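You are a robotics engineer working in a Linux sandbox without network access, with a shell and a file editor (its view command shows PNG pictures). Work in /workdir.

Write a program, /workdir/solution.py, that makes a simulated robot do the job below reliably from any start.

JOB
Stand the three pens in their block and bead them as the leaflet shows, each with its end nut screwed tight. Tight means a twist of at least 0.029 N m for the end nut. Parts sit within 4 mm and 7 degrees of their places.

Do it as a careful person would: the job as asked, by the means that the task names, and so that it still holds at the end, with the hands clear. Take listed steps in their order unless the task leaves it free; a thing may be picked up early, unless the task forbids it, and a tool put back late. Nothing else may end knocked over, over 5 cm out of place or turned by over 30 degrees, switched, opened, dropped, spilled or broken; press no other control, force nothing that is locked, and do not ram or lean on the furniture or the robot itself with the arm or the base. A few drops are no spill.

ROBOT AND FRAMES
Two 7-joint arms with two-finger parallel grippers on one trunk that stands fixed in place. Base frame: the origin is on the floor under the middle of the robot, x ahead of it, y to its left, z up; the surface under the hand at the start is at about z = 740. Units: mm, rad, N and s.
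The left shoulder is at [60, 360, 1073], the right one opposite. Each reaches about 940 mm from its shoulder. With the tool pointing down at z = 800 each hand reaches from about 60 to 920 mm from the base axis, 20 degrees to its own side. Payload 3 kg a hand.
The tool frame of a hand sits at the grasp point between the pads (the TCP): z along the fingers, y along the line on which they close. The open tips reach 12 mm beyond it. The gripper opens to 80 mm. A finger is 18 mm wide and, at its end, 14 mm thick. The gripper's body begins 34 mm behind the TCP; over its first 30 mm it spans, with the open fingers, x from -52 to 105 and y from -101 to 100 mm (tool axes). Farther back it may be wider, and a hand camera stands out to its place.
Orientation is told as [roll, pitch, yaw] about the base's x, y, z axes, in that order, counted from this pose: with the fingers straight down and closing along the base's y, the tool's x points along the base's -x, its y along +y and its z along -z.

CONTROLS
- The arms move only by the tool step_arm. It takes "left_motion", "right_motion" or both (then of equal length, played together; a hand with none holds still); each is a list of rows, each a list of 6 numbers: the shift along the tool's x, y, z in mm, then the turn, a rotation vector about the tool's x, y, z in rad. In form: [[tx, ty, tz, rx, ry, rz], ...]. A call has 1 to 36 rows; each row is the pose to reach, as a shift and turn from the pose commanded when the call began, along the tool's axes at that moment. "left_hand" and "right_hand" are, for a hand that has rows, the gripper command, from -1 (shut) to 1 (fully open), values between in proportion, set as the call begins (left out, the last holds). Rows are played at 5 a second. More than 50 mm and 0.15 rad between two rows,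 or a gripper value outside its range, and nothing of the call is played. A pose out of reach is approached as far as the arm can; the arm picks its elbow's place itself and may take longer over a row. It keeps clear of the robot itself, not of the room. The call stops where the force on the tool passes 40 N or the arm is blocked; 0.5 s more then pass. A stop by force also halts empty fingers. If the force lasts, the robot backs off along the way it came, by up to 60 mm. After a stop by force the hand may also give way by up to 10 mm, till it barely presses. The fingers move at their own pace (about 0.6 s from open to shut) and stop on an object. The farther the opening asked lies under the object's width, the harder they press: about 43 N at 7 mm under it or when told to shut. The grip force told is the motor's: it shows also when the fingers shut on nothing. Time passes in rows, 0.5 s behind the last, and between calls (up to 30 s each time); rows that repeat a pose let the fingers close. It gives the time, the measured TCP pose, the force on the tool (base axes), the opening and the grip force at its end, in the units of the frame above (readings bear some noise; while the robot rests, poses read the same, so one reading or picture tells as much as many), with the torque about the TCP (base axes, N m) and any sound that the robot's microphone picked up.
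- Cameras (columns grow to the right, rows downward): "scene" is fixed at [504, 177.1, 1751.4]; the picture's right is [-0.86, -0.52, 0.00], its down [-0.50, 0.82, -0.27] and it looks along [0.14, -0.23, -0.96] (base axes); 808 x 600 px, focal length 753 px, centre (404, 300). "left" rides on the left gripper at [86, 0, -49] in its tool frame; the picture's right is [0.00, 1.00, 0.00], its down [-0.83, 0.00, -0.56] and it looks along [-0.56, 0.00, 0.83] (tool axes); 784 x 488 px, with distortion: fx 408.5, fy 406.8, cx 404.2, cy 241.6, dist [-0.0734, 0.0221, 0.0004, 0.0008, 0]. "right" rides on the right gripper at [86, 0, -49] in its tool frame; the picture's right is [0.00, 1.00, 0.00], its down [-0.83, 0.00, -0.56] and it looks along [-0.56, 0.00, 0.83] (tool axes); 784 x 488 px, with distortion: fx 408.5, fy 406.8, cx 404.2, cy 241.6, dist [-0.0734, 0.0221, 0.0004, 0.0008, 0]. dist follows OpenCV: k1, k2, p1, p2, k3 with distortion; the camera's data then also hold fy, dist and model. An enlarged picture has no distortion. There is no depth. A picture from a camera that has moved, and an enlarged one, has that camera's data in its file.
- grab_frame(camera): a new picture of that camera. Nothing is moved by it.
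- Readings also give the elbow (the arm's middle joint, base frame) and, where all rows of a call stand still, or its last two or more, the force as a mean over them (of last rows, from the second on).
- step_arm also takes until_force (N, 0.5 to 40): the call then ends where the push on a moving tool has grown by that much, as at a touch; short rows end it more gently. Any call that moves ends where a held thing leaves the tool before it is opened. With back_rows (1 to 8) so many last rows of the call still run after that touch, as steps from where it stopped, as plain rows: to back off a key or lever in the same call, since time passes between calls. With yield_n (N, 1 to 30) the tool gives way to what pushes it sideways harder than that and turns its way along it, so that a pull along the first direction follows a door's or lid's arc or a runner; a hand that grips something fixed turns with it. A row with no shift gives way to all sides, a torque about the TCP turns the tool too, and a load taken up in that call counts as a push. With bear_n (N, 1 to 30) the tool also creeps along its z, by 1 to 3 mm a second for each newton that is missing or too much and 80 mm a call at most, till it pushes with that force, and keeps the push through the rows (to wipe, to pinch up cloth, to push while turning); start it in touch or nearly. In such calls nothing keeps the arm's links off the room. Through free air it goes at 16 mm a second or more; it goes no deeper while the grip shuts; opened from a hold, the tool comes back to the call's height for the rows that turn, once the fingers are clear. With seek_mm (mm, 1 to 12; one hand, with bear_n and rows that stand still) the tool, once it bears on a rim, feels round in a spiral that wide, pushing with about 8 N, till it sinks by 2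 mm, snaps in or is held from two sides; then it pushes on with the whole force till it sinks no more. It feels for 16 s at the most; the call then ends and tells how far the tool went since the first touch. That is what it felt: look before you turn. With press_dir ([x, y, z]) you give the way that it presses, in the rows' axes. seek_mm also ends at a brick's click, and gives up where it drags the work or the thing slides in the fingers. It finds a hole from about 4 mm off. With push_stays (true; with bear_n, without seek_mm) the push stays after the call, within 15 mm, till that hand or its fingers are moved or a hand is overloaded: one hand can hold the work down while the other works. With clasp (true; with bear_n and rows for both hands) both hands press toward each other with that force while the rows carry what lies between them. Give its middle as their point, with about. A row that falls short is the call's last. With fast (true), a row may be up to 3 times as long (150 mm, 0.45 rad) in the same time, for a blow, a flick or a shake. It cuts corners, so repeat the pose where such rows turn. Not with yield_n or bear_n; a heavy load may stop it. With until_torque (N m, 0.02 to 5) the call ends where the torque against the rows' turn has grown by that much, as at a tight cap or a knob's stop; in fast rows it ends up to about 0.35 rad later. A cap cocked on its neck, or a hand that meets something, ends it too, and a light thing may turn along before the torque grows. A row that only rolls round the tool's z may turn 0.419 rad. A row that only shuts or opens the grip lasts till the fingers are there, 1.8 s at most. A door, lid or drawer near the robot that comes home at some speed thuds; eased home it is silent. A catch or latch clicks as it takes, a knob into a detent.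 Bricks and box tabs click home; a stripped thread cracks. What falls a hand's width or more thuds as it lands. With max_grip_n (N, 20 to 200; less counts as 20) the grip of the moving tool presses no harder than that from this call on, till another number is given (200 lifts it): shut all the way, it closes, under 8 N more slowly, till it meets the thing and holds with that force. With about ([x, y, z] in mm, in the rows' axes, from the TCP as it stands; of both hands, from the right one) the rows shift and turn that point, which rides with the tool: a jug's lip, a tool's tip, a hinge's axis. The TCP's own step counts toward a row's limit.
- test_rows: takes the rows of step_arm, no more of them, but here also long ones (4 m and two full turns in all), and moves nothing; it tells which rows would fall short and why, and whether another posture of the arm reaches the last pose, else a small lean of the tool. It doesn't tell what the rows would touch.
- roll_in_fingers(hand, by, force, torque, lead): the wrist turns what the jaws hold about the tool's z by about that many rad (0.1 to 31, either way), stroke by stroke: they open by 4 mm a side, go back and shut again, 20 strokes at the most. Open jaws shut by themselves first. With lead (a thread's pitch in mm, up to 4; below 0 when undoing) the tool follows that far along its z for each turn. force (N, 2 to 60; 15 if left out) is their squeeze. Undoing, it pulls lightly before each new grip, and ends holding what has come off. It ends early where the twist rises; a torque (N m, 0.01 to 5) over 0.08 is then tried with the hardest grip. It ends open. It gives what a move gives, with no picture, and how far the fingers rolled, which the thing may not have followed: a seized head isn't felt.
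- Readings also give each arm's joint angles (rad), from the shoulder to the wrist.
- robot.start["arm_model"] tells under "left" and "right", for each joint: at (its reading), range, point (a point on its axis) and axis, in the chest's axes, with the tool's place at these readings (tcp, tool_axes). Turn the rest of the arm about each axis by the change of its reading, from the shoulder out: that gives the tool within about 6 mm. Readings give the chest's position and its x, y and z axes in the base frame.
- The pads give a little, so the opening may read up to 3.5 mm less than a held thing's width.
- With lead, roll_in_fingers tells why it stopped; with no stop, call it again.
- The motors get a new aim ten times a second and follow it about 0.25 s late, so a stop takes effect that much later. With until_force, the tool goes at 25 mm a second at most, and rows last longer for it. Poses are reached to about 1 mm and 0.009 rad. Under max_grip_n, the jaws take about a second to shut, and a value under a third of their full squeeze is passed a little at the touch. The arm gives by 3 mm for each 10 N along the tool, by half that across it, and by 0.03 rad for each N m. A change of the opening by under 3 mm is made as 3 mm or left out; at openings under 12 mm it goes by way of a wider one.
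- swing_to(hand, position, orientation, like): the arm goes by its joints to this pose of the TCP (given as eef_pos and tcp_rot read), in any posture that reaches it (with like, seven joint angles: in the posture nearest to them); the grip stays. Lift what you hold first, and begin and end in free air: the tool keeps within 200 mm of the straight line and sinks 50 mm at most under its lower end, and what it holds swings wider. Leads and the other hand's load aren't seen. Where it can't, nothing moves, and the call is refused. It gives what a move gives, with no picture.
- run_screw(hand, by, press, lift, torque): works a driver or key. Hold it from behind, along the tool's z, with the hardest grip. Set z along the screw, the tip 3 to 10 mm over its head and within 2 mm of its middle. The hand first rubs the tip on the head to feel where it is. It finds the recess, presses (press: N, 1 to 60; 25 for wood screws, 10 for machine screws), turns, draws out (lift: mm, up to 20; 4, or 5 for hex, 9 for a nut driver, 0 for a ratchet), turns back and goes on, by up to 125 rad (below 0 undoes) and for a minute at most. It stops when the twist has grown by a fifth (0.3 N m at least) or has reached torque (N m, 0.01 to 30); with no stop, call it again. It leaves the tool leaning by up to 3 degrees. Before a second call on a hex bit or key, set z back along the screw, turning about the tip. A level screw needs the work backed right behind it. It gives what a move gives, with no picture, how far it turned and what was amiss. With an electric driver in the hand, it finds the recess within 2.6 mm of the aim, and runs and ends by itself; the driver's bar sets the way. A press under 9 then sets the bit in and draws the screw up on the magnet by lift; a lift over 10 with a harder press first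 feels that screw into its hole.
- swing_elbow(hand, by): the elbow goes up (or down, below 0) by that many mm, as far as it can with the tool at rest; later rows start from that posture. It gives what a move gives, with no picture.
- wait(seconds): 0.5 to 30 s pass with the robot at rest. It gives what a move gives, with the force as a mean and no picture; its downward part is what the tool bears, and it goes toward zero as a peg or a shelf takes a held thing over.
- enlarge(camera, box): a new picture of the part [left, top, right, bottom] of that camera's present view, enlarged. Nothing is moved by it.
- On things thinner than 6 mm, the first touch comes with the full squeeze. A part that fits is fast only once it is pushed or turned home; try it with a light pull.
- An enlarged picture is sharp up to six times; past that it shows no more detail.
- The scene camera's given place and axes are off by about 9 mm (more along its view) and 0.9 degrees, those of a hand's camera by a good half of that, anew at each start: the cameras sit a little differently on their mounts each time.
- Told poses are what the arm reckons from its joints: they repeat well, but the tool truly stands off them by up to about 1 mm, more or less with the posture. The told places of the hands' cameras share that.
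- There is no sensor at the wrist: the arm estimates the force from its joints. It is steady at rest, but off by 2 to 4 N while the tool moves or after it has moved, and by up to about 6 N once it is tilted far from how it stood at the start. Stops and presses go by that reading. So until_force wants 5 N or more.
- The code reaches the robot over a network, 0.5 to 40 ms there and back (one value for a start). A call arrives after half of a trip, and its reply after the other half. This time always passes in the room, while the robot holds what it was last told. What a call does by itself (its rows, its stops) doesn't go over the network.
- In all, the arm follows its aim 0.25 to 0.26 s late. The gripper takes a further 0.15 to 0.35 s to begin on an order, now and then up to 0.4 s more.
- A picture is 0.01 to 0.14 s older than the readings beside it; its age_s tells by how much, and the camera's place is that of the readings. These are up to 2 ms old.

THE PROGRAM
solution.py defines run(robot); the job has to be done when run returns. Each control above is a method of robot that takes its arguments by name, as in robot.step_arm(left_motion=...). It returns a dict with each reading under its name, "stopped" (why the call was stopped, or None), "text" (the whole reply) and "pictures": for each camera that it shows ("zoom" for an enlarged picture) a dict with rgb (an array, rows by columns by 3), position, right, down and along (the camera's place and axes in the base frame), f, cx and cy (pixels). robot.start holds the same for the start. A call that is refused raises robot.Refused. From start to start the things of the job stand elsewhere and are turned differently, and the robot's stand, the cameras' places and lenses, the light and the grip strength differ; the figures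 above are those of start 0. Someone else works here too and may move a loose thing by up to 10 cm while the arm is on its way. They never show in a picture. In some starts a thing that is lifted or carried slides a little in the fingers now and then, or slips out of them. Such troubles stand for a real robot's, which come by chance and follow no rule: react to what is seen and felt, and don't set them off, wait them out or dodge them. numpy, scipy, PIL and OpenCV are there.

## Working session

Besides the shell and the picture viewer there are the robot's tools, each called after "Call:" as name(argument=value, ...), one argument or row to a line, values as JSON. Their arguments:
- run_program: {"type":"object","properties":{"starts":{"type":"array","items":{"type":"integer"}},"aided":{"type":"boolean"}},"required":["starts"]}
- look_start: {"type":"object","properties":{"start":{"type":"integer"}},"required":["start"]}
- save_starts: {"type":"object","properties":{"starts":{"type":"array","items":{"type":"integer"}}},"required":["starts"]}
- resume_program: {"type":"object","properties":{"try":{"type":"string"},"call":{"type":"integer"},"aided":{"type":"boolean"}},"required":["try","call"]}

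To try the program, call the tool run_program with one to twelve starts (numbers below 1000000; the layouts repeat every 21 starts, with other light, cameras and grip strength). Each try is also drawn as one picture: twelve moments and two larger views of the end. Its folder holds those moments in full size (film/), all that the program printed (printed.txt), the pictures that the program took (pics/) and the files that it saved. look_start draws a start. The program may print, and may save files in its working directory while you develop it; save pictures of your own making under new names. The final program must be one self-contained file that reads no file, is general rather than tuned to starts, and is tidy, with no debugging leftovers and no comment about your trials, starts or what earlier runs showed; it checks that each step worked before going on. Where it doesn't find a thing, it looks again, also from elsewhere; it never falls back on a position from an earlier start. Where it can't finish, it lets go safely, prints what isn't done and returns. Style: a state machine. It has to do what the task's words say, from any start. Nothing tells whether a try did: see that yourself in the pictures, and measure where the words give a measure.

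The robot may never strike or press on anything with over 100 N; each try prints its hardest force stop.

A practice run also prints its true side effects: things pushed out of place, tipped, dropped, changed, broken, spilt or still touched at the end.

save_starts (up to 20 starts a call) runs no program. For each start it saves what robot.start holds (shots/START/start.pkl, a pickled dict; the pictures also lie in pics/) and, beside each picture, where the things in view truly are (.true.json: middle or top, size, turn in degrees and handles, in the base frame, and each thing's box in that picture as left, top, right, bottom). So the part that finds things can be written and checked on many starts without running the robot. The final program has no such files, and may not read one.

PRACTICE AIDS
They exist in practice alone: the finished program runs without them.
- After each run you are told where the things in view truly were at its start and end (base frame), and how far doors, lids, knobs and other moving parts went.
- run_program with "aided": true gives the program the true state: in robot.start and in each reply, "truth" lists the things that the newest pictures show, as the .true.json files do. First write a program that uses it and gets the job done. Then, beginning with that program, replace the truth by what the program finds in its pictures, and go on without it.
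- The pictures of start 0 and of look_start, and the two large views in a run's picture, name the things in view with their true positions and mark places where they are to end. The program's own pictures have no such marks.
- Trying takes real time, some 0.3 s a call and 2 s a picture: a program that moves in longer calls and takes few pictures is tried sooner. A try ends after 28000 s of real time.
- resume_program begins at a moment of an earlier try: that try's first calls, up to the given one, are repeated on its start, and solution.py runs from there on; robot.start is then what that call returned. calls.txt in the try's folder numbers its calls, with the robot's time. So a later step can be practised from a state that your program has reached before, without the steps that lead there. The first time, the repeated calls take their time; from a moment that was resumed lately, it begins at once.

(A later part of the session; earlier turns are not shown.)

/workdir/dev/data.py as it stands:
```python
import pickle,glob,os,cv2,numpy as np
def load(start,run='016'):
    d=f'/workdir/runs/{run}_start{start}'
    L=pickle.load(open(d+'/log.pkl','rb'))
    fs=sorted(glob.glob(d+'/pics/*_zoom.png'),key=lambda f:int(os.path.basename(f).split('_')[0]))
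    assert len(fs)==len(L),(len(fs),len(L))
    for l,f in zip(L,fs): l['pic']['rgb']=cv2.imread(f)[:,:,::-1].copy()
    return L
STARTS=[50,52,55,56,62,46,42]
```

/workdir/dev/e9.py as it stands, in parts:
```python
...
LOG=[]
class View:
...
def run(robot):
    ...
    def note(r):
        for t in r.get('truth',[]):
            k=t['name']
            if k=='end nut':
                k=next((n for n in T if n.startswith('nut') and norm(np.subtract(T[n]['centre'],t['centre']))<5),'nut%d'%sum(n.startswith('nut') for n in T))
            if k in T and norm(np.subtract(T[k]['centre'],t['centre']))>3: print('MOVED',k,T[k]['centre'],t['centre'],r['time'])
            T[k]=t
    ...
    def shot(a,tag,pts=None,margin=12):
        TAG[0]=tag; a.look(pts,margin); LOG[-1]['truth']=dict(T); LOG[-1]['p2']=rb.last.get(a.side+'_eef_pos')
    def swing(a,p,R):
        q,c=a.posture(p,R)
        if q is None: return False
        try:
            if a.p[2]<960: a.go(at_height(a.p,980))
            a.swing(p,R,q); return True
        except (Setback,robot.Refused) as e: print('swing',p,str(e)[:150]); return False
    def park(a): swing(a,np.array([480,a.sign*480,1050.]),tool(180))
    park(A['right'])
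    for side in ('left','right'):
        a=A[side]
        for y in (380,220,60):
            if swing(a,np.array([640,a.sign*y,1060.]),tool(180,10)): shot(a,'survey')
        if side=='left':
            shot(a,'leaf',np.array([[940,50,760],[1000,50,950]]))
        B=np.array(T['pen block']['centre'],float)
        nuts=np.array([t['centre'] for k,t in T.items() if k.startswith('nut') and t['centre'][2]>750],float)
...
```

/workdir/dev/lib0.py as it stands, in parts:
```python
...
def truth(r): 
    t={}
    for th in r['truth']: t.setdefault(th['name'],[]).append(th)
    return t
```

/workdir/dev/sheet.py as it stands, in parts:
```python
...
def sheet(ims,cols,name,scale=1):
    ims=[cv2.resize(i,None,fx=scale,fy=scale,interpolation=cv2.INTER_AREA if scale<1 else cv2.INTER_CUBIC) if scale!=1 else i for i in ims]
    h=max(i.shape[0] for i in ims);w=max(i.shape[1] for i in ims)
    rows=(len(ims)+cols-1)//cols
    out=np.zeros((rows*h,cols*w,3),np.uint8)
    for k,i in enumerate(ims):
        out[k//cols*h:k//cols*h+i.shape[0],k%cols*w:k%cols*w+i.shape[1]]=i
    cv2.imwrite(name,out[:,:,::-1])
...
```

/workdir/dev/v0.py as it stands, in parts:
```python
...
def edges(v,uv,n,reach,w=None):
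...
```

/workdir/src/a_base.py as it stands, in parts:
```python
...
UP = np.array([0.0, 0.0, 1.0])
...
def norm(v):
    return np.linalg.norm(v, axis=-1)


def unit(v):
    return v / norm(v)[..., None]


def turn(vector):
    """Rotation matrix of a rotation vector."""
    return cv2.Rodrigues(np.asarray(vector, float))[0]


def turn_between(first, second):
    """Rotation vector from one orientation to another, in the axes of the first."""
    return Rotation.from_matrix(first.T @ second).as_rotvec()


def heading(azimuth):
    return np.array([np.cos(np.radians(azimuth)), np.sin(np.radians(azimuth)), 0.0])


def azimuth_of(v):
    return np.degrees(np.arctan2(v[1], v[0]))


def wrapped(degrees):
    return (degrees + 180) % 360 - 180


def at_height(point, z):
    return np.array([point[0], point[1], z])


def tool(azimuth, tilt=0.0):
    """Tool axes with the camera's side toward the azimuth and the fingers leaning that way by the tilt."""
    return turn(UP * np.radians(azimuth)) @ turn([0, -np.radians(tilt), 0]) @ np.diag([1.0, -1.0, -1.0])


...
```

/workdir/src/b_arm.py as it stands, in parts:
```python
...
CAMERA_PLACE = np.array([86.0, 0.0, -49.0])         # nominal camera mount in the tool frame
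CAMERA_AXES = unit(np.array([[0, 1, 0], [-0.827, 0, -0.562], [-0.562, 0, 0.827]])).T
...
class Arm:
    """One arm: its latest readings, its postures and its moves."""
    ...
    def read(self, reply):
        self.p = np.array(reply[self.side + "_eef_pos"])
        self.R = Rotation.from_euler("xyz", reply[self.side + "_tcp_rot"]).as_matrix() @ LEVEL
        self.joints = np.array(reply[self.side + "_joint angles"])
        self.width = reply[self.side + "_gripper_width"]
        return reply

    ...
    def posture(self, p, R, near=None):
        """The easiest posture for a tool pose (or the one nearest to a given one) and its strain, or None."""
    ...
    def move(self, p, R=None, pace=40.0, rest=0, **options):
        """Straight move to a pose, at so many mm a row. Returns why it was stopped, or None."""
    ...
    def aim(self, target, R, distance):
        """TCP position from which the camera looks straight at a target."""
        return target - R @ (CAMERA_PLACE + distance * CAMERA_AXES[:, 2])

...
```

View /workdir/view/a.png

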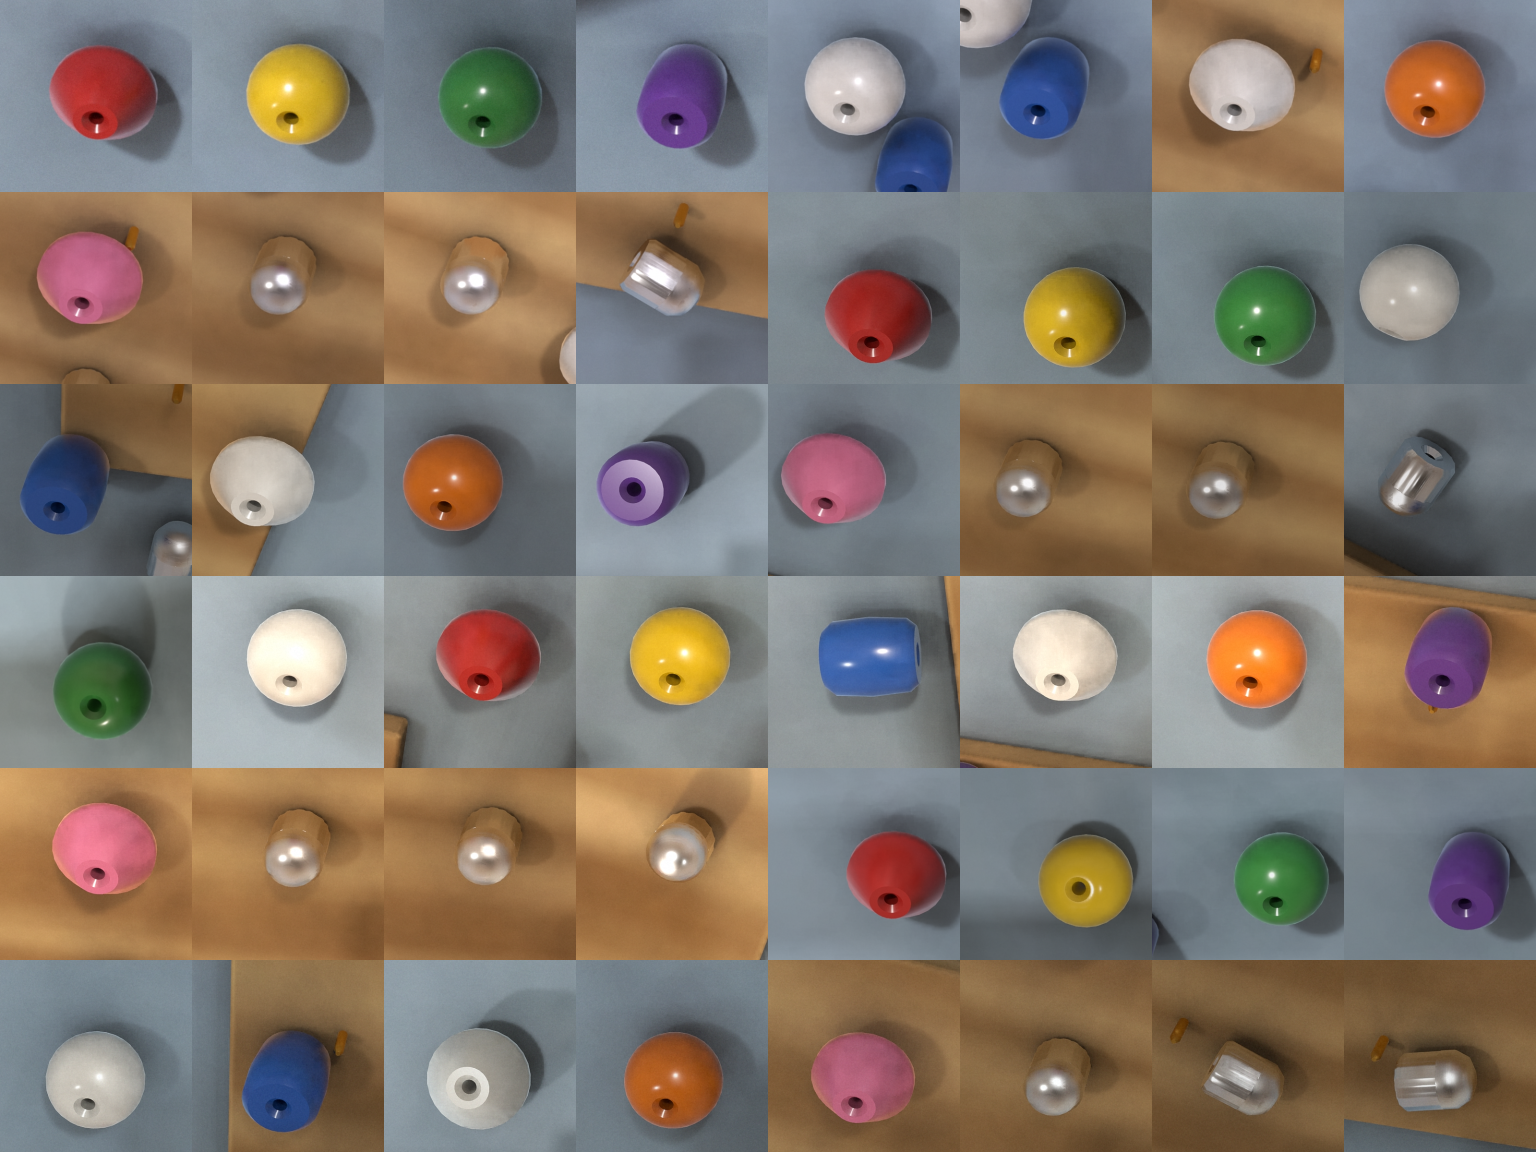

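```bash
cd /workdir; cat > src/c_view.py <<'E'

# ---------------------------------------------------------------------------------------------- pictures

class View:
    """A picture together with the pose of the hand that took it."""

    def __init__(self, picture, arm):
        self.arm, self.rgb, self.f = arm, picture["rgb"], picture["f"]
        self.centre = np.array([picture["cx"], picture["cy"]]) - 0.5
        self.size = np.array(self.rgb.shape[1::-1])
        self.told = Rotation.from_matrix(np.c_[picture["right"], picture["down"], picture["along"]]).as_matrix()
        self.p, self.R, self.opening = arm.p, self.told @ CAMERA_AXES.T, arm.width
        self.blurred = {}

    @property
    def axes(self):
        return self.told @ turn(self.arm.mount[3:])

    @property
    def eye(self):
        return self.p + self.R @ CAMERA_PLACE + self.told @ self.arm.mount[:3]

    def project(self, points):
        seen = (points - self.eye) @ self.axes
        return seen[..., :2] / np.maximum(seen[..., 2:], 5) * self.f + self.centre

    def onto(self, pixels, z):
        """Where the rays of pixels meet the height z."""
        rays = np.insert((pixels - self.centre) / self.f, 2, 1, axis=-1) @ self.axes.T
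        return self.eye + rays * ((z - self.eye[2]) / rays[..., 2:])

    def scale(self, point):
        """Pixels per mm at a point."""
        return self.f / np.maximum((point - self.eye) @ self.axes[:, 2], 5)

    def shows(self, points):
        """Which points lie inside the picture and not behind the hand's own fingers."""
        pixels = self.project(points)
        free = ((pixels > 4) & (pixels < self.size - 4)).all(axis=-1)
        eye, local = (self.eye - self.p) @ self.R, (points - self.p) @ self.R
        for x in (11.0, 0.0, -11.0):
            share = (x - eye[0]) / np.minimum(local[..., :1] - eye[0], -1e-6)
            cross = eye + share * (local - eye)
            beside = np.abs(cross[..., 1]) - self.opening / 2
            free &= ~((share[..., 0] < 1) & (cross[..., 2] < 14) & (beside > -2) & (beside < 23 - 0.5 * cross[..., 2]))
        return free

    def image(self, blur):
        """The picture on a scale of even noise, blurred by about so many pixels."""
        step = int(round(2 * np.log2(max(blur, 0.7))))
        if step not in self.blurred:
            self.blurred[step] = cv2.GaussianBlur(np.sqrt(self.rgb + np.float32(4)), (0, 0), 2 ** (step / 2))
        return self.blurred[step]


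def sample(image, pixels):
    """Values of an image at an array of pixel positions."""
    flat = pixels.reshape(-1, pixels.shape[-2], 2).astype(np.float32)
    values = cv2.remap(image, flat, None, cv2.INTER_LINEAR, borderMode=cv2.BORDER_REPLICATE)
    return values.reshape(pixels.shape[:-1] + image.shape[2:])


# ------------------------------------------------------------------------------------------------ shapes

def lathe(profile, count=24):
    """Points of a solid of revolution about z, from (radius, height) pairs."""
    angles = np.arange(count) * 2 * np.pi / count
    return np.vstack([np.c_[r * np.cos(angles), r * np.sin(angles), np.full(count, z)] for r, z in profile])


def cuboid(x, y, z):
    return np.array(list(itertools.product(x, y, z)), float)


class Shape:
    """Convex solids, whose outlines show, and rims: circles that show from the side (+z or -z) they face."""

    def __init__(self, solids, rims=(), step=1.0):
        self.solids, self.rims, self.step = solids, rims, step

    def outline(self, view, p, R):
        """Points on the edges that the view should show, and their outward normals in the picture."""
        facing = unit(view.eye - p) @ R[:, 2]
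        points, normals = [], []
        for piece in self.solids + [rim for rim, side in self.rims if side * facing > 0.3]:
            placed = piece @ R.T + p
            pixels = view.project(placed)
            start = cv2.convexHull(pixels.astype(np.float32), returnPoints=False).ravel()
            end = np.roll(start, -1)
            edge = pixels[end] - pixels[start]
            length = norm(edge) / view.scale((placed[start] + placed[end]) / 2) + 1e-6
            total = np.cumsum(length)
            along = np.arange(self.step / 2, total[-1], self.step)
            i = np.searchsorted(total, along)
            share = ((total[i] - along) / length[i])[:, None]
            points.append(placed[start[i]] * share + placed[end[i]] * (1 - share))
            normals.append(unit(np.c_[edge[i, 1], -edge[i, 0]]))
        points, normals = np.vstack(points), np.vstack(normals)
        shown = view.shows(points)
        return points[shown], normals[shown]


def find_edges(view, points, normals, reach, tint=None):
    """Offsets (mm) along the normals to the strongest edges; with a tint, to where that tint ends."""
    scale = view.scale(points)
    offsets = np.linspace(-reach, reach, 21)
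    image = view.image(np.median(scale) * reach / 8)
    line = sample(image, view.project(points)[:, None] + offsets[:, None] * (normals * scale[:, None])[:, None])
    change = line[:, 2:] - line[:, :-2]
    strength = norm(change) if tint is None else np.maximum(-change @ tint, 1e-6)
    best = np.clip((strength * (1 - 0.4 * (offsets[1:-1] / reach) ** 2)).argmax(axis=1), 1, 17)
    before, peak, after = (strength[np.arange(len(best)), best + k] for k in (-1, 0, 1))
    fine = np.clip((before - after) / (2 * np.minimum(before - 2 * peak + after, -1e-6)), -1, 1)
    return (best + fine - 9) * reach / 10


def fit(shape, views, p, R, spread, reaches, tint=None, calibrate=False):
    """Moves a shape till its outline lies on the pictures' edges.

    The spread tells how far the pose may be off: three shifts and three turns, in base axes. With calibrate, the
    camera's mount is fitted too. Returns the pose and the share of the outline that found an edge.
    """
    arm = views[0].arm
    spread = np.r_[spread, np.array([6, 6, 10, 0.015, 0.015, 0.015]) if calibrate else np.zeros(6)] + 1e-6
    moved = np.r_[np.zeros(6), arm.mount if calibrate else np.zeros(6)]
    for reach in reaches:
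        slopes, offsets = [np.zeros((0, 12))], [np.zeros(0)]
        for view in views:
            points, normals = shape.outline(view, p, R)
            if len(points):
                rays = (points - view.eye) @ view.axes
                across = np.c_[normals, -(normals * rays[:, :2]).sum(axis=1) / rays[:, 2]]
                outward = across @ view.axes.T
                slopes.append(np.c_[outward, np.cross(points - p, outward), -across, -np.cross(rays, across)])
                offsets.append(find_edges(view, points, normals, reach, tint if reach > 1.5 else None))
        slopes, offsets = np.vstack(slopes), np.concatenate(offsets)
        step = np.zeros(12)
        for width in (reach, reach / 2, reach / 4, reach / 6):
            weight = 1 / (1 + ((offsets - slopes @ step) / width) ** 2) ** 2 / (0.1 + reach ** 2 / 4)
            step = np.linalg.solve(slopes.T @ (slopes * weight[:, None]) + np.diag(spread ** -2),
                                   slopes.T @ (weight * offsets) - moved / spread ** 2)
        moved += step
        p, R = p + step[:3], turn(step[3:6]) @ R
        if calibrate:
            arm.mount = moved[6:].copy()
    return p, R, (np.abs(offsets - slopes @ step) < reach / 3).sum() / max(len(offsets), 20)

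E
cat > dev/off.py <<'E'
# offline helpers
import sys,pickle,importlib.util,glob,numpy as np,cv2
sys.path.insert(0,'/workdir/dev')
from data import *; from sheet import sheet
for f in sorted(glob.glob('/workdir/src/[a-y]_*.py')): exec(compile(open(f).read(),f,'exec'))
np.set_printoptions(precision=2, suppress=True, linewidth=170)
class FakeRobot: start=pickle.load(open('/workdir/shots/0/start.pkl','rb'))
def views(st,run='016'):
    A={s:Arm(FakeRobot,s) for s in('left','right')}; V=[]
    for l in load(st,run):
        a=A[l['side']]; a.p=l['p']; a.R=l['R']; a.width=l['w']; v=View(l['pic'],a); v.tag=l['tag']; v.truth=l['truth']; V.append(v)
    return A,V
def draw(v,shape,p,R,im=None,col=(0,255,0)):
    im=v.rgb.copy() if im is None else im
    X,n=shape.outline(v,p,R)
    for u in v.project(X): cv2.circle(im,(int(round(u[0]*8)),int(round(u[1]*8))),8,col,-1,cv2.LINE_AA,3)
    return im
E
cat > /tmp/t.py <<'E'
import sys; sys.path.insert(0,'/workdir/dev')
from off import *
import time
BL=Shape([cuboid((-105,105),(-32,32),(0,46))],[(lathe([(5.95,46)])+[x,0,0],1) for x in(-70,0,70)],3.0)
M={}
for st in STARTS:
    A,V=views(st); b=V[-1].truth['pen block']
    for side in('left','right'):
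        W=[v for v in V if v.arm.side==side and v.tag=='calblock']
        if len(W)<3: continue
        t=time.time()
        p,R,q=fit(BL,W,at_height(b['centre'],740.)+[3,-3,0],turn(UP*np.radians(b['yaw']+1)),[10,10,1,0,0,.1],(16,12,8,5,3,2,1.4,1,1),np.array([1,0,-1.]),True)
        print(st,side,len(W),p-at_height(b['centre'],740),round(wrapped(azimuth_of(R[:,0])-b['yaw']),2),'m',A[side].mount[:3],A[side].mount[3:]*1000,round(q,2),round(time.time()-t,1))
        M[st,side]=A[side].mount
pickle.dump(M,open('/workdir/dev/mounts.pkl','wb'))
E
python3 /tmp/t.py
```

```text
50 left 8 [-0.19 -0.28  0.3 ] -0.51 m [-2.65  2.29  1.03] [9.74 4.46 2.13] 0.77 1.2
50 right 7 [-0.18 -0.27 -0.02] -0.35 m [ 1.06  3.07 -2.29] [ 2.03  6.85 13.06] 0.75 1.1
52 left 8 [-0.24 -0.76  0.01] -0.05 m [-4.25 -5.19  0.78] [0.45 3.82 0.17] 0.73 0.7
52 right 5 [-0.37 -0.11 -0.48] -0.25 m [ 7.52 -2.06 -4.45] [-11.07   4.45   6.25] 0.77 0.4
55 left 3 [-0.03 -0.34  0.13] 0.1 m [-3.17 -0.6  -5.72] [ 3.41 -0.41  3.45] 0.68 0.2
55 right 7 [0.17 0.53 0.09] 0.74 m [-4.7  -0.19  3.96] [ 1.82 10.55 -8.8 ] 0.73 0.5
56 left 7 [-0.52 -0.1   0.64] 0.05 m [-0.04 -2.6  -5.05] [ 6.15 -4.18  6.71] 0.72 0.5
56 right 7 [-0.51 -0.25  0.56] 0.21 m [-0.91  1.86 -3.42] [-11.53   0.61   0.02] 0.69 0.8
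62 left 8 [-0.18  0.09 -0.09] 0.34 m [ 1.16  0.07 -6.71] [-0.86 -7.46 -2.41] 0.76 0.6
62 right 7 [ 0.45  0.05 -0.07] 0.24 m [-0.22 -0.71  0.65] [ 5.14 -0.16 -4.52] 0.76 0.5
46 left 8 [-0.57  0.3  -0.11] -0.04 m [ -5.69  -4.07 -10.21] [-5.41  7.36  7.67] 0.79 0.6
42 left 7 [-0.37  1.16 -0.57] -0.15 m [ 0.74 -0.55 -0.45] [ 3.77 -6.23 -1.09] 0.79 0.5
42 right 7 [-0.13  0.32  2.06] -0.4 m [-2.83  4.61 -0.68] [7.75 2.36 6.6 ] 0.67 0.5
```

```bash
cd /workdir; python3 - <<'E'
import sys; sys.path.insert(0,'dev')
from data import *; from sheet import sheet
ims=[]
def get(s,tag,k=0): return [l for l in load(s) if l['tag']==tag][k]['pic']['rgb'][84:404,232:552]
ims=[get(56,'blue barrel bead',1),get(62,'pink diamond bead',0),get(62,'pink diamond bead',1),get(55,'green round bead',0),get(46,'nut2',0),get(46,'nut1',1),get(42,'nut2',0),get(52,'nut2',1)]
sheet(ims,4,'view/a.png',1.2)
L=load(52); P=[l for l in L if l['tag'].endswith('pen')]
sheet([P[0]['pic']['rgb'],P[4]['pic']['rgb']],2,'view/b.png',1)
a=cv2.imread('view/a.png'); b=cv2.imread('view/b.png'); b=cv2.resize(b,(a.shape[1],b.shape[0]*a.shape[1]//b.shape[1])); cv2.imwrite('view/a.png',np.vstack([a,b]))
E
```

```text
(no output)
```

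View /workdir/view/a.png

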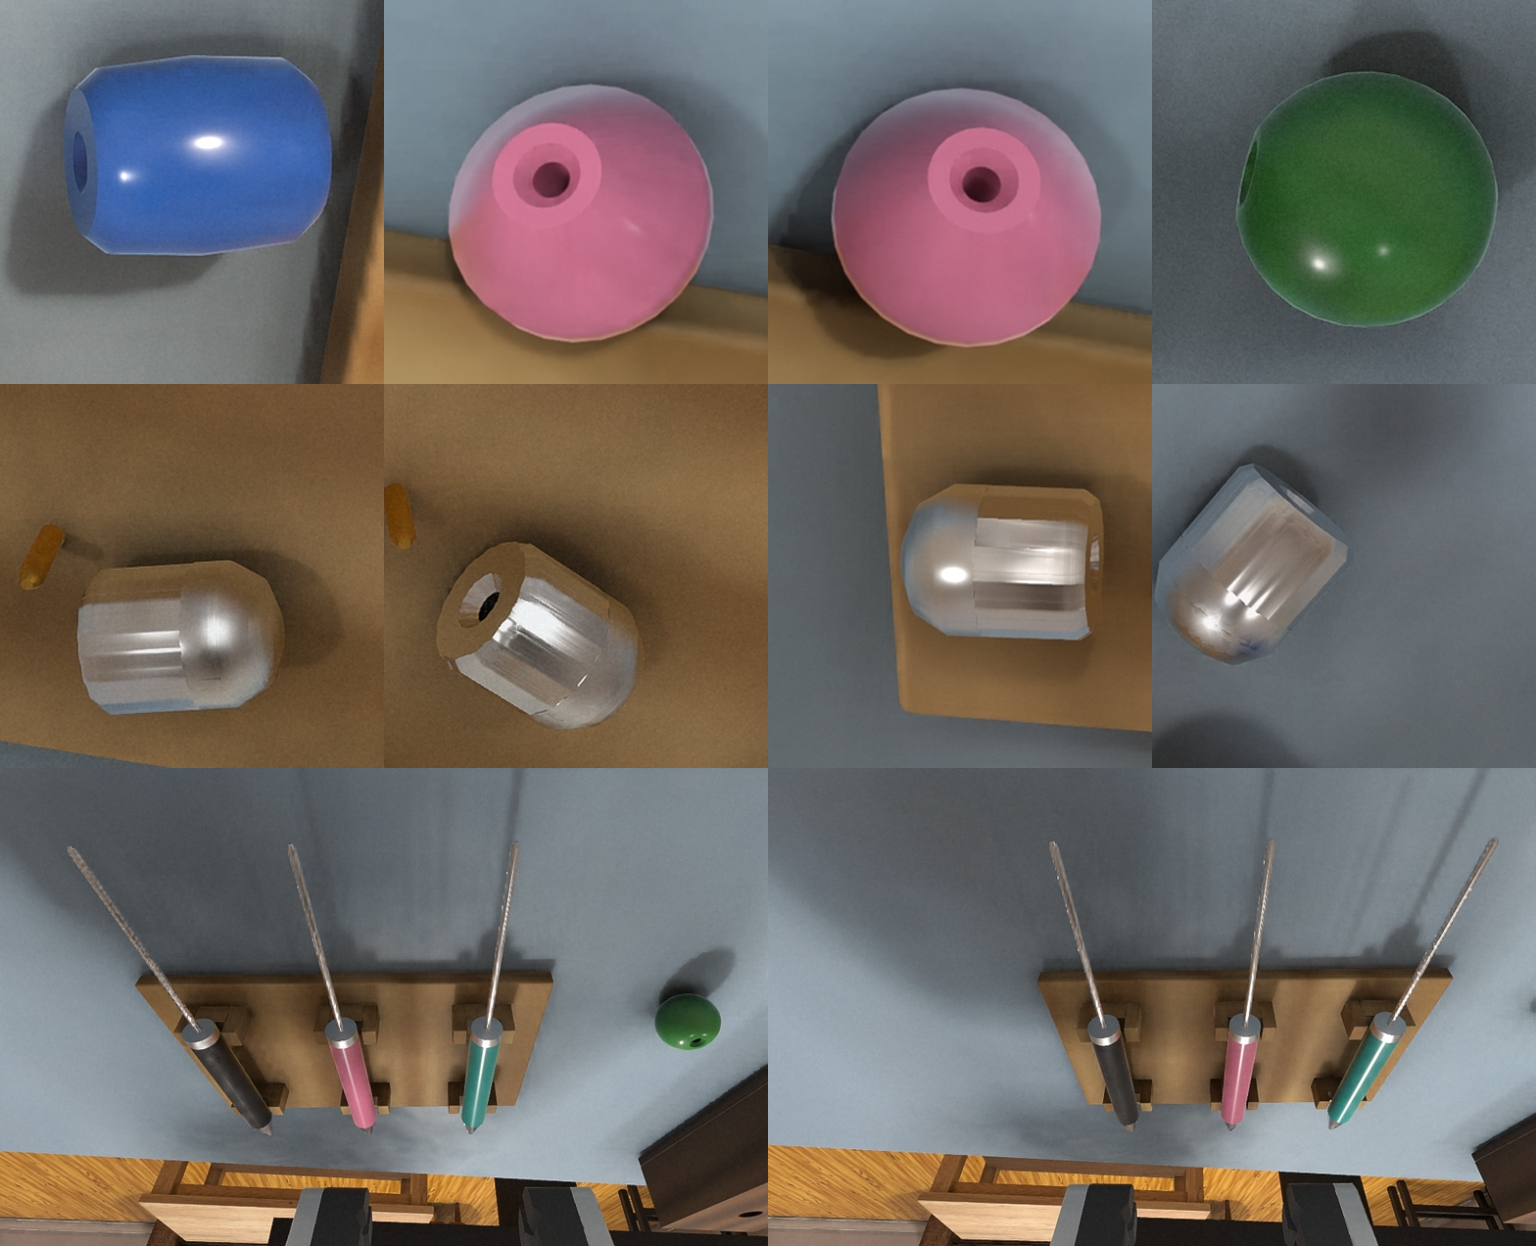

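```bash
cd /workdir; cat > /tmp/t.py <<'E'
import sys; sys.path.insert(0,'/workdir/dev')
from off import *
M=pickle.load(open('/workdir/dev/mounts.pkl','rb'))
def sym(h): return h+[(r,-z) for r,z in h if z]
P0={'round':sym([(11,0),(10.7,2.6),(9.7,5),(8.1,7.2),(5.9,9),(3.3,10)]),'diamond':sym([(11,1.0),(4.5,10)]),'barrel':sym([(9,0),(8.2,8),(6.4,10)]),
 'nut':[(5.8,-8),(6.5,-7.3),(6.5,2.2),(5.3,5.4),(3,7.4),(0.5,8)]}
obs={k:[] for k in P0}
for st in STARTS:
    A,V=views(st)
    for s in A:
        if (st,s) in M: A[s].mount=M[st,s]
    for tag in set(v.tag for v in V):
        k='nut' if 'nut' in tag else tag.split()[1] if 'bead' in tag else None
        if not k: continue
        W=[v for v in V if v.tag==tag]; t=W[0].truth[tag]
        if (st,W[0].arm.side) not in M or len(W)<2: continue
        if t['tilt']<2: obs[k].append([W,np.array(t['centre'],float),np.eye(3),0,st,tag])
        elif k!='nut' and t['tilt']>170: obs[k].append([W,np.array(t['centre'],float),np.eye(3),0,st,tag])
        elif k in('nut','barrel'):
            best=max((fit(Shape([lathe(P0[k])],step=0.7),W,np.array(t['centre'],float),turn(heading(a)*np.pi/2),[2,2,1,.1,.1,.2],(2,1.2,.8,.5)) for a in range(0,360,20)),key=lambda r:r[2])
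            obs[k].append([W,best[0],best[1],1,st,tag]); print(st,tag,t['yaw'],azimuth_of(best[1][:,2]),best[1][2,2].round(2),best[2])
for k in P0:
    prof=np.array(P0[k],float); E=[]
    for it in range(4):
        S=Shape([lathe(prof,48)],step=0.5); rows=[];E=[]
        for o in obs[k]:
            W,p,R,lying=o[:4]
            p,R,q=fit(S,W,p,R,[2,2,2]+[0.05*lying]*3,(1.5,.8,.5,.4)); o[1],o[2]=p,R
            E.append(np.r_[p-W[0].truth[o[5]]['centre'],q])
            for v in W:
                X,n=S.outline(v,p,R); off=find_edges(v,X,n,0.7)
                rays=(X-v.eye)@v.axes; N=unit(np.c_[n,-(n*rays[:,:2]).sum(1)/rays[:,2]])@v.axes.T@R; L=(X-p)@R
                rows.append(np.c_[np.degrees(np.arcsin(N[:,2])),(L*N).sum(1)+off,off,L[:,2]])
        rows=np.vstack(rows)
        if it<3:
            # adjust the radii (and inner heights) to the measured support function
            from scipy.optimize import least_squares
            an=np.radians(rows[:,0]); 
            def mk(x):
                pr=np.array(P0[k],float); n=len(pr) if k=='nut' else sum(z>=0 for r,z in P0[k])
                h=[(r+x[i],z+x[n+i]*(0<abs(z)<(8 if k=='nut' else 10))) for i,(r,z) in enumerate(P0[k][:n])]
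                return np.array(h if k=='nut' else sym(h))
            n=len(P0[k]) if k=='nut' else sum(z>=0 for r,z in P0[k])
            x=least_squares(lambda x:np.r_[(mk(x)@np.array([np.cos(an),np.sin(an)])).max(0)-rows[:,1],x*0.3],np.zeros(2*n),loss='soft_l1',f_scale=0.1).x; prof=mk(x)
    E=np.array(E); print(k,len(E),[tuple(map(float,np.round(r,2))) for r in prof[:n]],'err',E.mean(0),E.std(0))
    print('  resid by angle',[(a,float(np.median(rows[(rows[:,0]>=a)&(rows[:,0]<a+10),2]).round(2))) for a in range(-90,90,10) if ((rows[:,0]>=a)&(rows[:,0]<a+10)).sum()>8])
E
python3 /tmp/t.py
```

```text
50 nut2 -121.0 65.56659464722355 -0.0 0.5570469798657718
52 nut2 85.0 173.9520003482158 -0.01 0.5533333333333333
56 blue barrel bead -174.0 -83.15326393955708 0.07 0.92
42 nut2 91.0 -8.226488751238167 0.0 0.5167785234899329Traceback (most recent call last):
  File "/tmp/t.py", line 45, in <module>
    E=np.array(E); print(k,len(E),[tuple(map(float,np.round(r,2))) for r in prof[:n]],'err',E.mean(0),E.std(0))
                                                                            ~~~~^^^^
TypeError: only integer scalar arrays can be converted to a scalar index
```

```bash
cd /workdir; sed -i 's/for r in prof\[:n\]/for r in prof[:(6 if k=="nut" else len(prof)\/\/2+len(prof)%2)]/' /tmp/t.py; python3 /tmp/t.py | tail -8
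```

```text
round 24 [(10.74, 0.0), (10.56, 2.09), (9.93, 4.17), (8.92, 6.09), (5.9, 9.0), (3.3, 10.0)] err [-0.34  0.01  1.66  0.75] [0.54 0.45 1.17 0.12]
  resid by angle [(-40, 0.02), (-30, 0.02), (-20, 0.03), (-10, 0.04), (0, 0.02), (10, 0.01), (20, 0.01), (30, -0.01), (40, 0.05)]
diamond 18 [(11.16, 1.45), (4.52, 10.0)] err [-0.59 -0.2   1.65  0.65] [0.45 0.45 1.48 0.13]
  resid by angle [(-40, 0.07), (-30, 0.05), (-20, 0.02), (-10, 0.01), (0, 0.03), (10, 0.03), (20, 0.03), (30, 0.01), (40, -0.05)]
barrel 13 [(8.64, 0.0), (8.21, 7.71), (6.57, 10.0)] err [-0.26 -0.18  1.58  0.75] [0.46 0.38 1.   0.13]
  resid by angle [(-90, -0.27), (-70, -0.02), (-40, 0.03), (-30, 0.02), (-20, 0.02), (-10, 0.01), (0, 0.01), (10, 0.06), (20, -0.01), (30, -0.01), (40, 0.05), (60, -0.04), (70, -0.01)]
nut 18 [(5.39, -8.0), (6.45, -7.43), (6.45, 1.37), (5.29, 5.57), (3.2, 7.09), (0.24, 8.0)] err [-0.04 -0.19  1.65  0.61] [1.04 0.38 1.31 0.12]
  resid by angle [(-90, -0.05), (-80, -0.5), (-70, -0.06), (-60, 0.14), (-50, -0.11), (-40, 0.04), (-30, 0.01), (-20, -0.02), (-10, 0.03), (0, -0.01), (10, 0.02), (20, 0.0), (30, 0.02), (40, 0.01), (50, -0.01), (70, -0.08)]
```

```bash
cd /workdir; cat > /tmp/t2.py <<'E'
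import sys; sys.path.insert(0,'/workdir/dev')
from off import *
for st in (50,56):
    L=load(st); A,V=views(st)
    for l,v in list(zip(L,V))[0:60]:
        if 'bead' in l['tag'] or l['tag'] in('survey',):
            print(l['side'][0],l['tag'][:8],l['pic']['position']-v.eye,turn_between(l['R'],v.R)*1000,l['pic']['age_s'],end=' | ' if L.index(l)%2 else '\n') if 0 else None
    D={s:np.array([np.r_[l['pic']['position']-v.eye,turn_between(l['R'],v.R)*1000] for l,v in zip(L,V) if l['side']==s and ('bead' in l['tag'] or 'nut' in l['tag'])]) for s in A}
    for s in D: print(st,s,'even',D[s][0::2].mean(0),'odd',D[s][1::2].mean(0),'sd',(D[s][0::2]-D[s][1::2]).std(0)/1.41)
E
python3 /tmp/t2.py; grep -n "" runs/016_start50/calls.txt | sed -n 60,75p
```

```text
50 left even [-0.04  0.03 -0.04  0.24 -0.41  1.85] odd [ 0.12 -0.08  0.   -0.43 -0.71  1.22] sd [0.16 0.11 0.09 0.41 0.51 0.39]
50 right even [ 0.27 -1.34 -0.47 -0.19 -0.68  1.91] odd [ 0.3  -1.27 -0.48 -0.07 -1.29  1.37] sd [0.1  0.19 0.19 0.52 0.49 0.52]
56 left even [ 0.04 -0.31  0.18 -0.28  0.04  0.65] odd [-0.05  0.03 -0.32 -0.8  -0.35  0.09] sd [0. 0. 0. 0. 0. 0.]
56 right even [ 0.8   0.92 -0.63  0.8  -0.53  0.49] odd [ 0.75  0.9  -0.61  0.6  -0.69  0.3 ] sd [0.22 0.15 0.19 0.6  0.6  0.6 ]
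60:60 76.0 s enlarge
61:61 77.1 s step_arm
62:62 77.1 s enlarge
63:63 78.5 s step_arm
64:64 83.6 s swing_to
65:65 85.1 s step_arm
66:66 85.2 s enlarge
67:67 86.5 s step_arm
68:68 86.5 s enlarge
69:69 87.8 s step_arm
70:70 93.1 s swing_to
71:71 94.6 s step_arm
72:72 94.6 s enlarge
73:73 95.9 s step_arm
74:74 95.9 s enlarge
75:75 97.3 s step_arm
```

```bash
cd /workdir; cat > /tmp/t2.py <<'E'
import sys; sys.path.insert(0,'/workdir/dev')
from off import *
M=pickle.load(open('/workdir/dev/mounts.pkl','rb'))
def sym(h): return h+[(r,-z) for r,z in h if z]
S=Shape([lathe(sym([(11,0),(10.8,2.1),(10.15,4.2),(9.1,6.15),(6,9),(3.3,10)]),48)],step=0.5)
for st in STARTS:
    A,V=views(st); L=load(st)
    for s in A:
        if (st,s) in M: A[s].mount=M[st,s]
    for tag in sorted(set(v.tag for v in V)):
        if 'round' not in tag: continue
        I=[i for i,v in enumerate(V) if v.tag==tag]; t=V[I[0]].truth[tag]; c=np.array(t['centre'],float)
        if (st,V[I[0]].arm.side) not in M or t['tilt']>2: continue
        W=[V[i] for i in I]
        p2,_,q=fit(S,W,c,np.eye(3),[2,2,3,0,0,0],(1.5,.8,.5,.4))
        out=[]
        for v in W:
            p,_,q=fit(S,[v],c,np.eye(3),[3,3,5,0,0,0],(1.5,.8,.5,.4)); out.append((p-c)@v.axes)
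        print(st,W[0].arm.side[0],tag[:3],'stereo',p2-c,'single(cam axes)',out[0],out[1],'dx',(out[1]-out[0])[0].round(2),[L[i]['pic']['age_s'] for i in I])
E
python3 /tmp/t2.py
```

```text
50 l gre stereo [0.46 0.39 1.26] single(cam axes) [-0.33  0.9   1.49] [1.11 1.21 1.22] dx 1.43 [0.024, 0.029]
50 r ora stereo [0.01 0.22 0.77] single(cam axes) [-0.43  0.51  1.14] [0.72 0.37 1.04] dx 1.14 [0.042, 0.017]
50 r whi stereo [-0.32 -0.55  0.52] single(cam axes) [-0.96  0.04  0.83] [ 0.02 -0.16  0.98] dx 0.99 [0.029, 0.018]
50 l yel stereo [-0.45  0.53  1.66] single(cam axes) [-0.12  0.29  0.12] [1.03 0.65 0.36] dx 1.15 [0.031, 0.046]
52 l gre stereo [ 0.85 -0.47 -0.15] single(cam axes) [-0.84  0.74  2.26] [0.21 0.74 2.17] dx 1.05 [0.019, 0.021]
52 r ora stereo [0.14 0.55 0.04] single(cam axes) [-0.12  0.01  1.82] [0.93 0.35 1.93] dx 1.05 [0.046, 0.024]
52 l yel stereo [ 0.75 -0.2   0.34] single(cam axes) [-0.23  0.94  1.42] [0.6  0.76 1.29] dx 0.83 [0.035, 0.029]
55 r ora stereo [-0.05  0.18  0.35] single(cam axes) [-0.49  0.77  1.21] [0.52 0.07 0.76] dx 1.01 [0.045, 0.029]
55 r whi stereo [-0.16 -0.52  0.5 ] single(cam axes) [-0.96  0.5   1.24] [-0.13  0.05  0.98] dx 0.83 [0.025, 0.025]
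55 r yel stereo [ 0.04 -0.55  0.99] single(cam axes) [-1.21  0.54  1.28] [0.16 0.34 1.1 ] dx 1.37 [0.028, 0.029]
56 l gre stereo [0.37 0.39 1.58] single(cam axes) [-1.39  0.18  1.27] [0.55 0.19 1.21] dx 1.94 [0.028, 0.03]
56 r ora stereo [-0.32  0.11  0.86] single(cam axes) [-0.44  0.73  0.53] [0.56 0.08 0.66] dx 1.0 [0.04, 0.053]
56 r whi stereo [-0.46  0.02  1.15] single(cam axes) [-0.5   0.33  0.47] [0.62 0.15 0.64] dx 1.12 [0.022, 0.024]
56 r yel stereo [-0.41 -0.4   0.65] single(cam axes) [-0.57 -0.02  0.43] [ 0.24 -0.17  0.55] dx 0.81 [0.046, 0.042]
62 r gre stereo [ 0.45 -0.13 -0.07] single(cam axes) [-0.37 -0.4   2.45] [ 1.21 -0.23  2.36] dx 1.58 [0.027, 0.036]
62 r ora stereo [-0.01 -0.15  0.32] single(cam axes) [-0.66  0.06  0.88] [0.24 0.29 0.98] dx 0.9 [0.018, 0.027]
62 r whi stereo [-0.61  0.15  0.87] single(cam axes) [-0.37 -0.01  0.75] [0.78 0.04 0.56] dx 1.14 [0.034, 0.033]
62 r yel stereo [-0.07 -0.42  0.36] single(cam axes) [-0.84  0.12  0.95] [ 0.   -0.01  0.75] dx 0.84 [0.033, 0.032]
46 l gre stereo [ 0.43  0.18 -0.17] single(cam axes) [-0.3   0.23  2.61] [1.32 0.37 3.29] dx 1.62 [0.027, 0.052]
46 l yel stereo [-0.32  0.47  0.  ] single(cam axes) [-1.15  0.49  1.97] [-0.06  0.21  1.53] dx 1.09 [0.036, 0.051]
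42 r gre stereo [ 0.09 -0.31  3.01] single(cam axes) [-1.24  1.41  0.76] [ 0.22  1.77 -0.79] dx 1.47 [0.082, 0.091]
42 r ora stereo [-0.72  0.08  2.01] single(cam axes) [-0.87  0.93 -0.36] [-0.3   0.89 -1.68] dx 0.57 [0.101, 0.1]
42 r whi stereo [0.38 0.09 1.96] single(cam axes) [ 0.25  1.39 -1.95] [0.58 0.59 0.73] dx 0.32 [0.108, 0.097]
42 r yel stereo [-0.06  0.63  2.64] single(cam axes) [ 0.34  1.57 -1.13] [ 0.6  1.4 -3.8] dx 0.26 [0.095, 0.111]
```

```bash
cd /workdir; python3 - <<'E'
s=open('dev/e9.py').read()
head=s[:s.index("    park(A['right'])")].replace(",r['time'])",")")
open('dev/e9head.py','w').write(head)
open('dev/e10.py','w').write(head+'''    park(A['left']); a=A['right']
    swing(a,np.array([640,-220,1060.]),tool(180,10)); shot(a,'survey')
    B=np.array(T['pen block']['centre'],float); out=azimuth_of(B-a.shoulder)
    for daz,tilt,d in ((180,0,330),(180,25,240),(240,0,250),(120,0,250),(70,10,250),(20,30,250),(-70,10,250),(180,-20,250),(180,0,170),(120,0,170),(240,0,170)):
        R=tool(out+daz,tilt); p=a.aim(B,R,d)
        if a.posture(p,R)[0] is None: continue
        if swing(a,at_height(p,max(p[2],960)),R) and not a.move(p,R,rest=1): shot(a,'calblock')
    k='orange round bead'; c=np.array(T[k]['centre'],float); R=tool(180); p=c+[0,0,75]
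    swing(a,at_height(p,960),R)
    for d in [(0,y,0) for y in (60,35,0,-35,-60,-35,0,35,0)]+[(0,3,0),(0,0,0),(0,-3,0),(0,0,0),(30,0,0),(0,0,0),(-30,0,0),(0,0,0),(0,0,30),(0,0,0),(0,0,-30),(0,0,0)]:
        a.move(p+d,R,rest=1); shot(a,k,c,25); LOG[-1]['d']=d
        a.read(robot.wait(seconds=1.0)); shot(a,k,c,25); LOG[-1]['d']=d
    pickle.dump(LOG,open('log.pkl','wb'))
''')
E
cat src/a_base.py src/b_arm.py dev/e10.py > solution.py
```

```text
(no output)
```

Call:
run_program(
  starts=[55],
  aided=true,
)

```text
start 55: the program ran to its end; ended at 112 s after 127 calls; force stops 0; side effects: none; picture: runs/017_start55/film.png
truly, at the start (base frame, mm): pen block middle [752.0, -101.0, 763.0], turned 7.0 degrees; pink pen middle [713.0, 133.0, 759.0], turned -108.0 degrees; white round bead middle [778.0, -462.0, 750.0], turned 108.0 degrees; red diamond bead middle [827.0, 0.0, 750.0], turned 162.0 degrees; yellow round bead middle [594.0, -167.0, 750.0], turned 98.0 degrees; teal pen middle [697.0, 84.0, 759.0], turned -108.0 degrees; blue barrel bead middle [575.0, -347.0, 750.0], turned -149.0 degrees; white diamond bead middle [663.0, -15.0, 750.0], turned 26.0 degrees; green round bead middle [873.0, -147.0, 750.0], turned -41.0 degrees; black pen middle [728.0, 180.0, 759.0], turned -108.0 degrees; orange round bead middle [647.0, -400.0, 750.0], turned -51.0 degrees; purple barrel bead middle [577.0, -110.0, 750.0], turned -130.0 degrees; pink diamond bead middle [729.0, -313.0, 758.0], turned -72.0 degrees; end nut middle [793.0, -306.0, 756.0], turned -95.0 degrees; end nut middle [797.0, -258.0, 756.0], turned -95.0 degrees; end nut middle [838.0, -358.0, 756.0], turned -95.0 degrees
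truly, at the end (base frame, mm): pen block middle [752.0, -101.0, 763.0], turned 7.0 degrees; pink pen middle [713.0, 133.0, 759.0], turned -108.0 degrees; white round bead middle [778.0, -462.0, 750.0], turned 108.0 degrees; red diamond bead middle [827.0, 0.0, 750.0], turned 162.0 degrees; yellow round bead middle [594.0, -167.0, 750.0], turned 98.0 degrees; teal pen middle [697.0, 84.0, 759.0], turned -108.0 degrees; blue barrel bead middle [575.0, -347.0, 750.0], turned -149.0 degrees; white diamond bead middle [663.0, -15.0, 750.0], turned 26.0 degrees; green round bead middle [873.0, -147.0, 750.0], turned -41.0 degrees; black pen middle [728.0, 180.0, 759.0], turned -108.0 degrees; orange round bead middle [647.0, -400.0, 750.0], turned -51.0 degrees; purple barrel bead middle [577.0, -110.0, 750.0], turned -130.0 degrees; pink diamond bead middle [729.0, -313.0, 758.0], turned -72.0 degrees; end nut middle [793.0, -306.0, 756.0], turned -95.0 degrees; end nut middle [797.0, -258.0, 756.0], turned -95.0 degrees; end nut middle [838.0, -358.0, 756.0], turned -95.0 degrees
```

```bash
cd /workdir; cat > /tmp/t2.py <<'E'
import sys; sys.path.insert(0,'/workdir/dev')
from off import *
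def sym(h): return h+[(r,-z) for r,z in h if z]
S=Shape([lathe(sym([(11,0),(10.8,2.1),(10.15,4.2),(9.1,6.15),(6,9),(3.3,10)]),48)],step=0.5)
BL=Shape([cuboid((-105,105),(-32,32),(0,46))],[(lathe([(5.95,46)])+[x,0,0],1) for x in(-70,0,70)],3.0)
A,V=views(55,'017'); L=load(55,'017'); b=V[-1].truth['pen block']
W=[v for v in V if v.tag=='calblock']
p,R,q=fit(BL,W,at_height(b['centre'],740.),turn(UP*np.radians(b['yaw'])),[10,10,1,0,0,.1],(16,12,8,5,3,2,1.4,1,1),np.array([1,0,-1.]),True)
print(len(W),p,A['right'].mount,q)
c=np.array(V[-1].truth['orange round bead']['centre'],float)
I=[i for i,v in enumerate(V) if 'bead' in v.tag]
for i in I[::2]:
    o=[]
    for j in (i,i+1):
        p,_,q=fit(S,[V[j]],c,np.eye(3),[3,3,5,0,0,0],(1.5,.8,.5,.4)); o.append((p-c)@V[j].axes)
    print(L[i]['d'],'told-cmd',L[i]['p']-c-[0,0,75]-L[i]['d'],'rot',turn_between(tool(180),V[i].R)*1000,'seen',o[0],'later',o[1]-o[0])
E
python3 /tmp/t2.py
```

```text
10 [ 751.93 -100.67  741.1 ] [-3.56  0.49  3.33  0.    0.01 -0.01] 0.7532649253731343
(0, 60, 0) told-cmd [-0.3 -0.3 -1.1] rot [ 5.    0.58 -1.31] seen [-0.47  1.29  0.49] later [0.04 0.04 0.03]
(0, 35, 0) told-cmd [-0.2 -0.1 -0.1] rot [ 2.75  0.11 -3.08] seen [0.13 1.08 0.54] later [-0.01  0.16 -0.25]
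(0, 0, 0) told-cmd [-0.8 -0.6  0.1] rot [ 2.36  0.33 -2.57] seen [0.44 0.99 0.61] later [-0.18  0.01 -0.12]
(0, -35, 0) told-cmd [ 0.1  0.4 -0.6] rot [-4.   -4.13 -1.45] seen [0.98 0.98 0.59] later [-0.06 -0.03  0.02]
(0, -60, 0) told-cmd [ 0.4 -1.   0.4] rot [ 2.84  0.78 -0.9 ] seen [1.26 0.97 0.7 ] later [ 0.16 -0.22  0.02]
(0, -35, 0) told-cmd [-0.1  0.   0. ] rot [ 3.22  1.19 -1.91] seen [0.81 0.81 0.34] later [0.19 0.05 0.01]
(0, 0, 0) told-cmd [0.1 0.  0.4] rot [-4.17 -4.09 -0.7 ] seen [0.44 1.07 0.63] later [-0.02  0.    0.05]
(0, 35, 0) told-cmd [-0.3  0.5 -0.4] rot [ 2.72  1.5  -0.3 ] seen [-0.07  1.1   0.52] later [0.06 0.27 0.  ]
(0, 0, 0) told-cmd [-0.2  0.2 -0.3] rot [1.92 1.5  0.71] seen [0.56 0.93 0.98] later [-0.12 -0.04 -0.06]
(0, 3, 0) told-cmd [0.1 0.  0.1] rot [-1.63 -2.19 -6.37] seen [0.38 1.02 0.67] later [0.02 0.02 0.02]
(0, 0, 0) told-cmd [ 0.2 -0.8 -0.1] rot [-1.98 -1.83  2.14] seen [0.53 1.01 0.63] later [ 0.07 -0.    0.17]
(0, -3, 0) told-cmd [-0.2  0.2 -0.1] rot [ 4.88  3.44 -6.84] seen [0.51 0.98 0.65] later [-0.   -0.06 -0.02]
(0, 0, 0) told-cmd [0.1 0.  0.1] rot [-1.55 -1.83  2.19] seen [0.45 0.95 0.73] later [-0.02  0.01  0.09]
(30, 0, 0) told-cmd [0.1 0.  0.2] rot [ 5.01 -1.39 -5.74] seen [0.42 0.59 0.36] later [0.03 0.02 0.08]
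(0, 0, 0) told-cmd [ 0.4  0.2 -0.2] rot [ 5.04 -2.33  2.82] seen [0.38 0.85 0.64] later [ 0.04 -0.02 -0.1 ]
(-30, 0, 0) told-cmd [-0.4  0.5  0.1] rot [-0.04  4.66  3.31] seen [0.45 1.19 1.21] later [0.05 0.04 0.05]
(0, 0, 0) told-cmd [ 0.4 -0.4  0.5] rot [-1.88 -6.13 -5.99] seen [0.37 0.95 0.7 ] later [-0.05  0.07 -0.  ]
(0, 0, 30) told-cmd [-0.2  0.5  0. ] rot [4.72 0.33 3.32] seen [0.49 0.77 0.87] later [ 0.01 -0.05  0.01]
(0, 0, 0) told-cmd [ 0.3  0.2 -0.1] rot [-1.97 -4.41 -5.31] seen [0.46 1.12 0.65] later [-0.06  0.02 -0.04]
(0, 0, -30) told-cmd [-0.8  0.1 -0.4] rot [ 4.94  0.92 -5.78] seen [ 0.76  1.25 -0.08] later [-0.   -0.01  0.01]
(0, 0, 0) told-cmd [0.1 0.3 0.3] rot [-0.6   1.64  4.09] seen [0.56 0.93 0.5 ] later [ 0.03 -0.03 -0.04]
```

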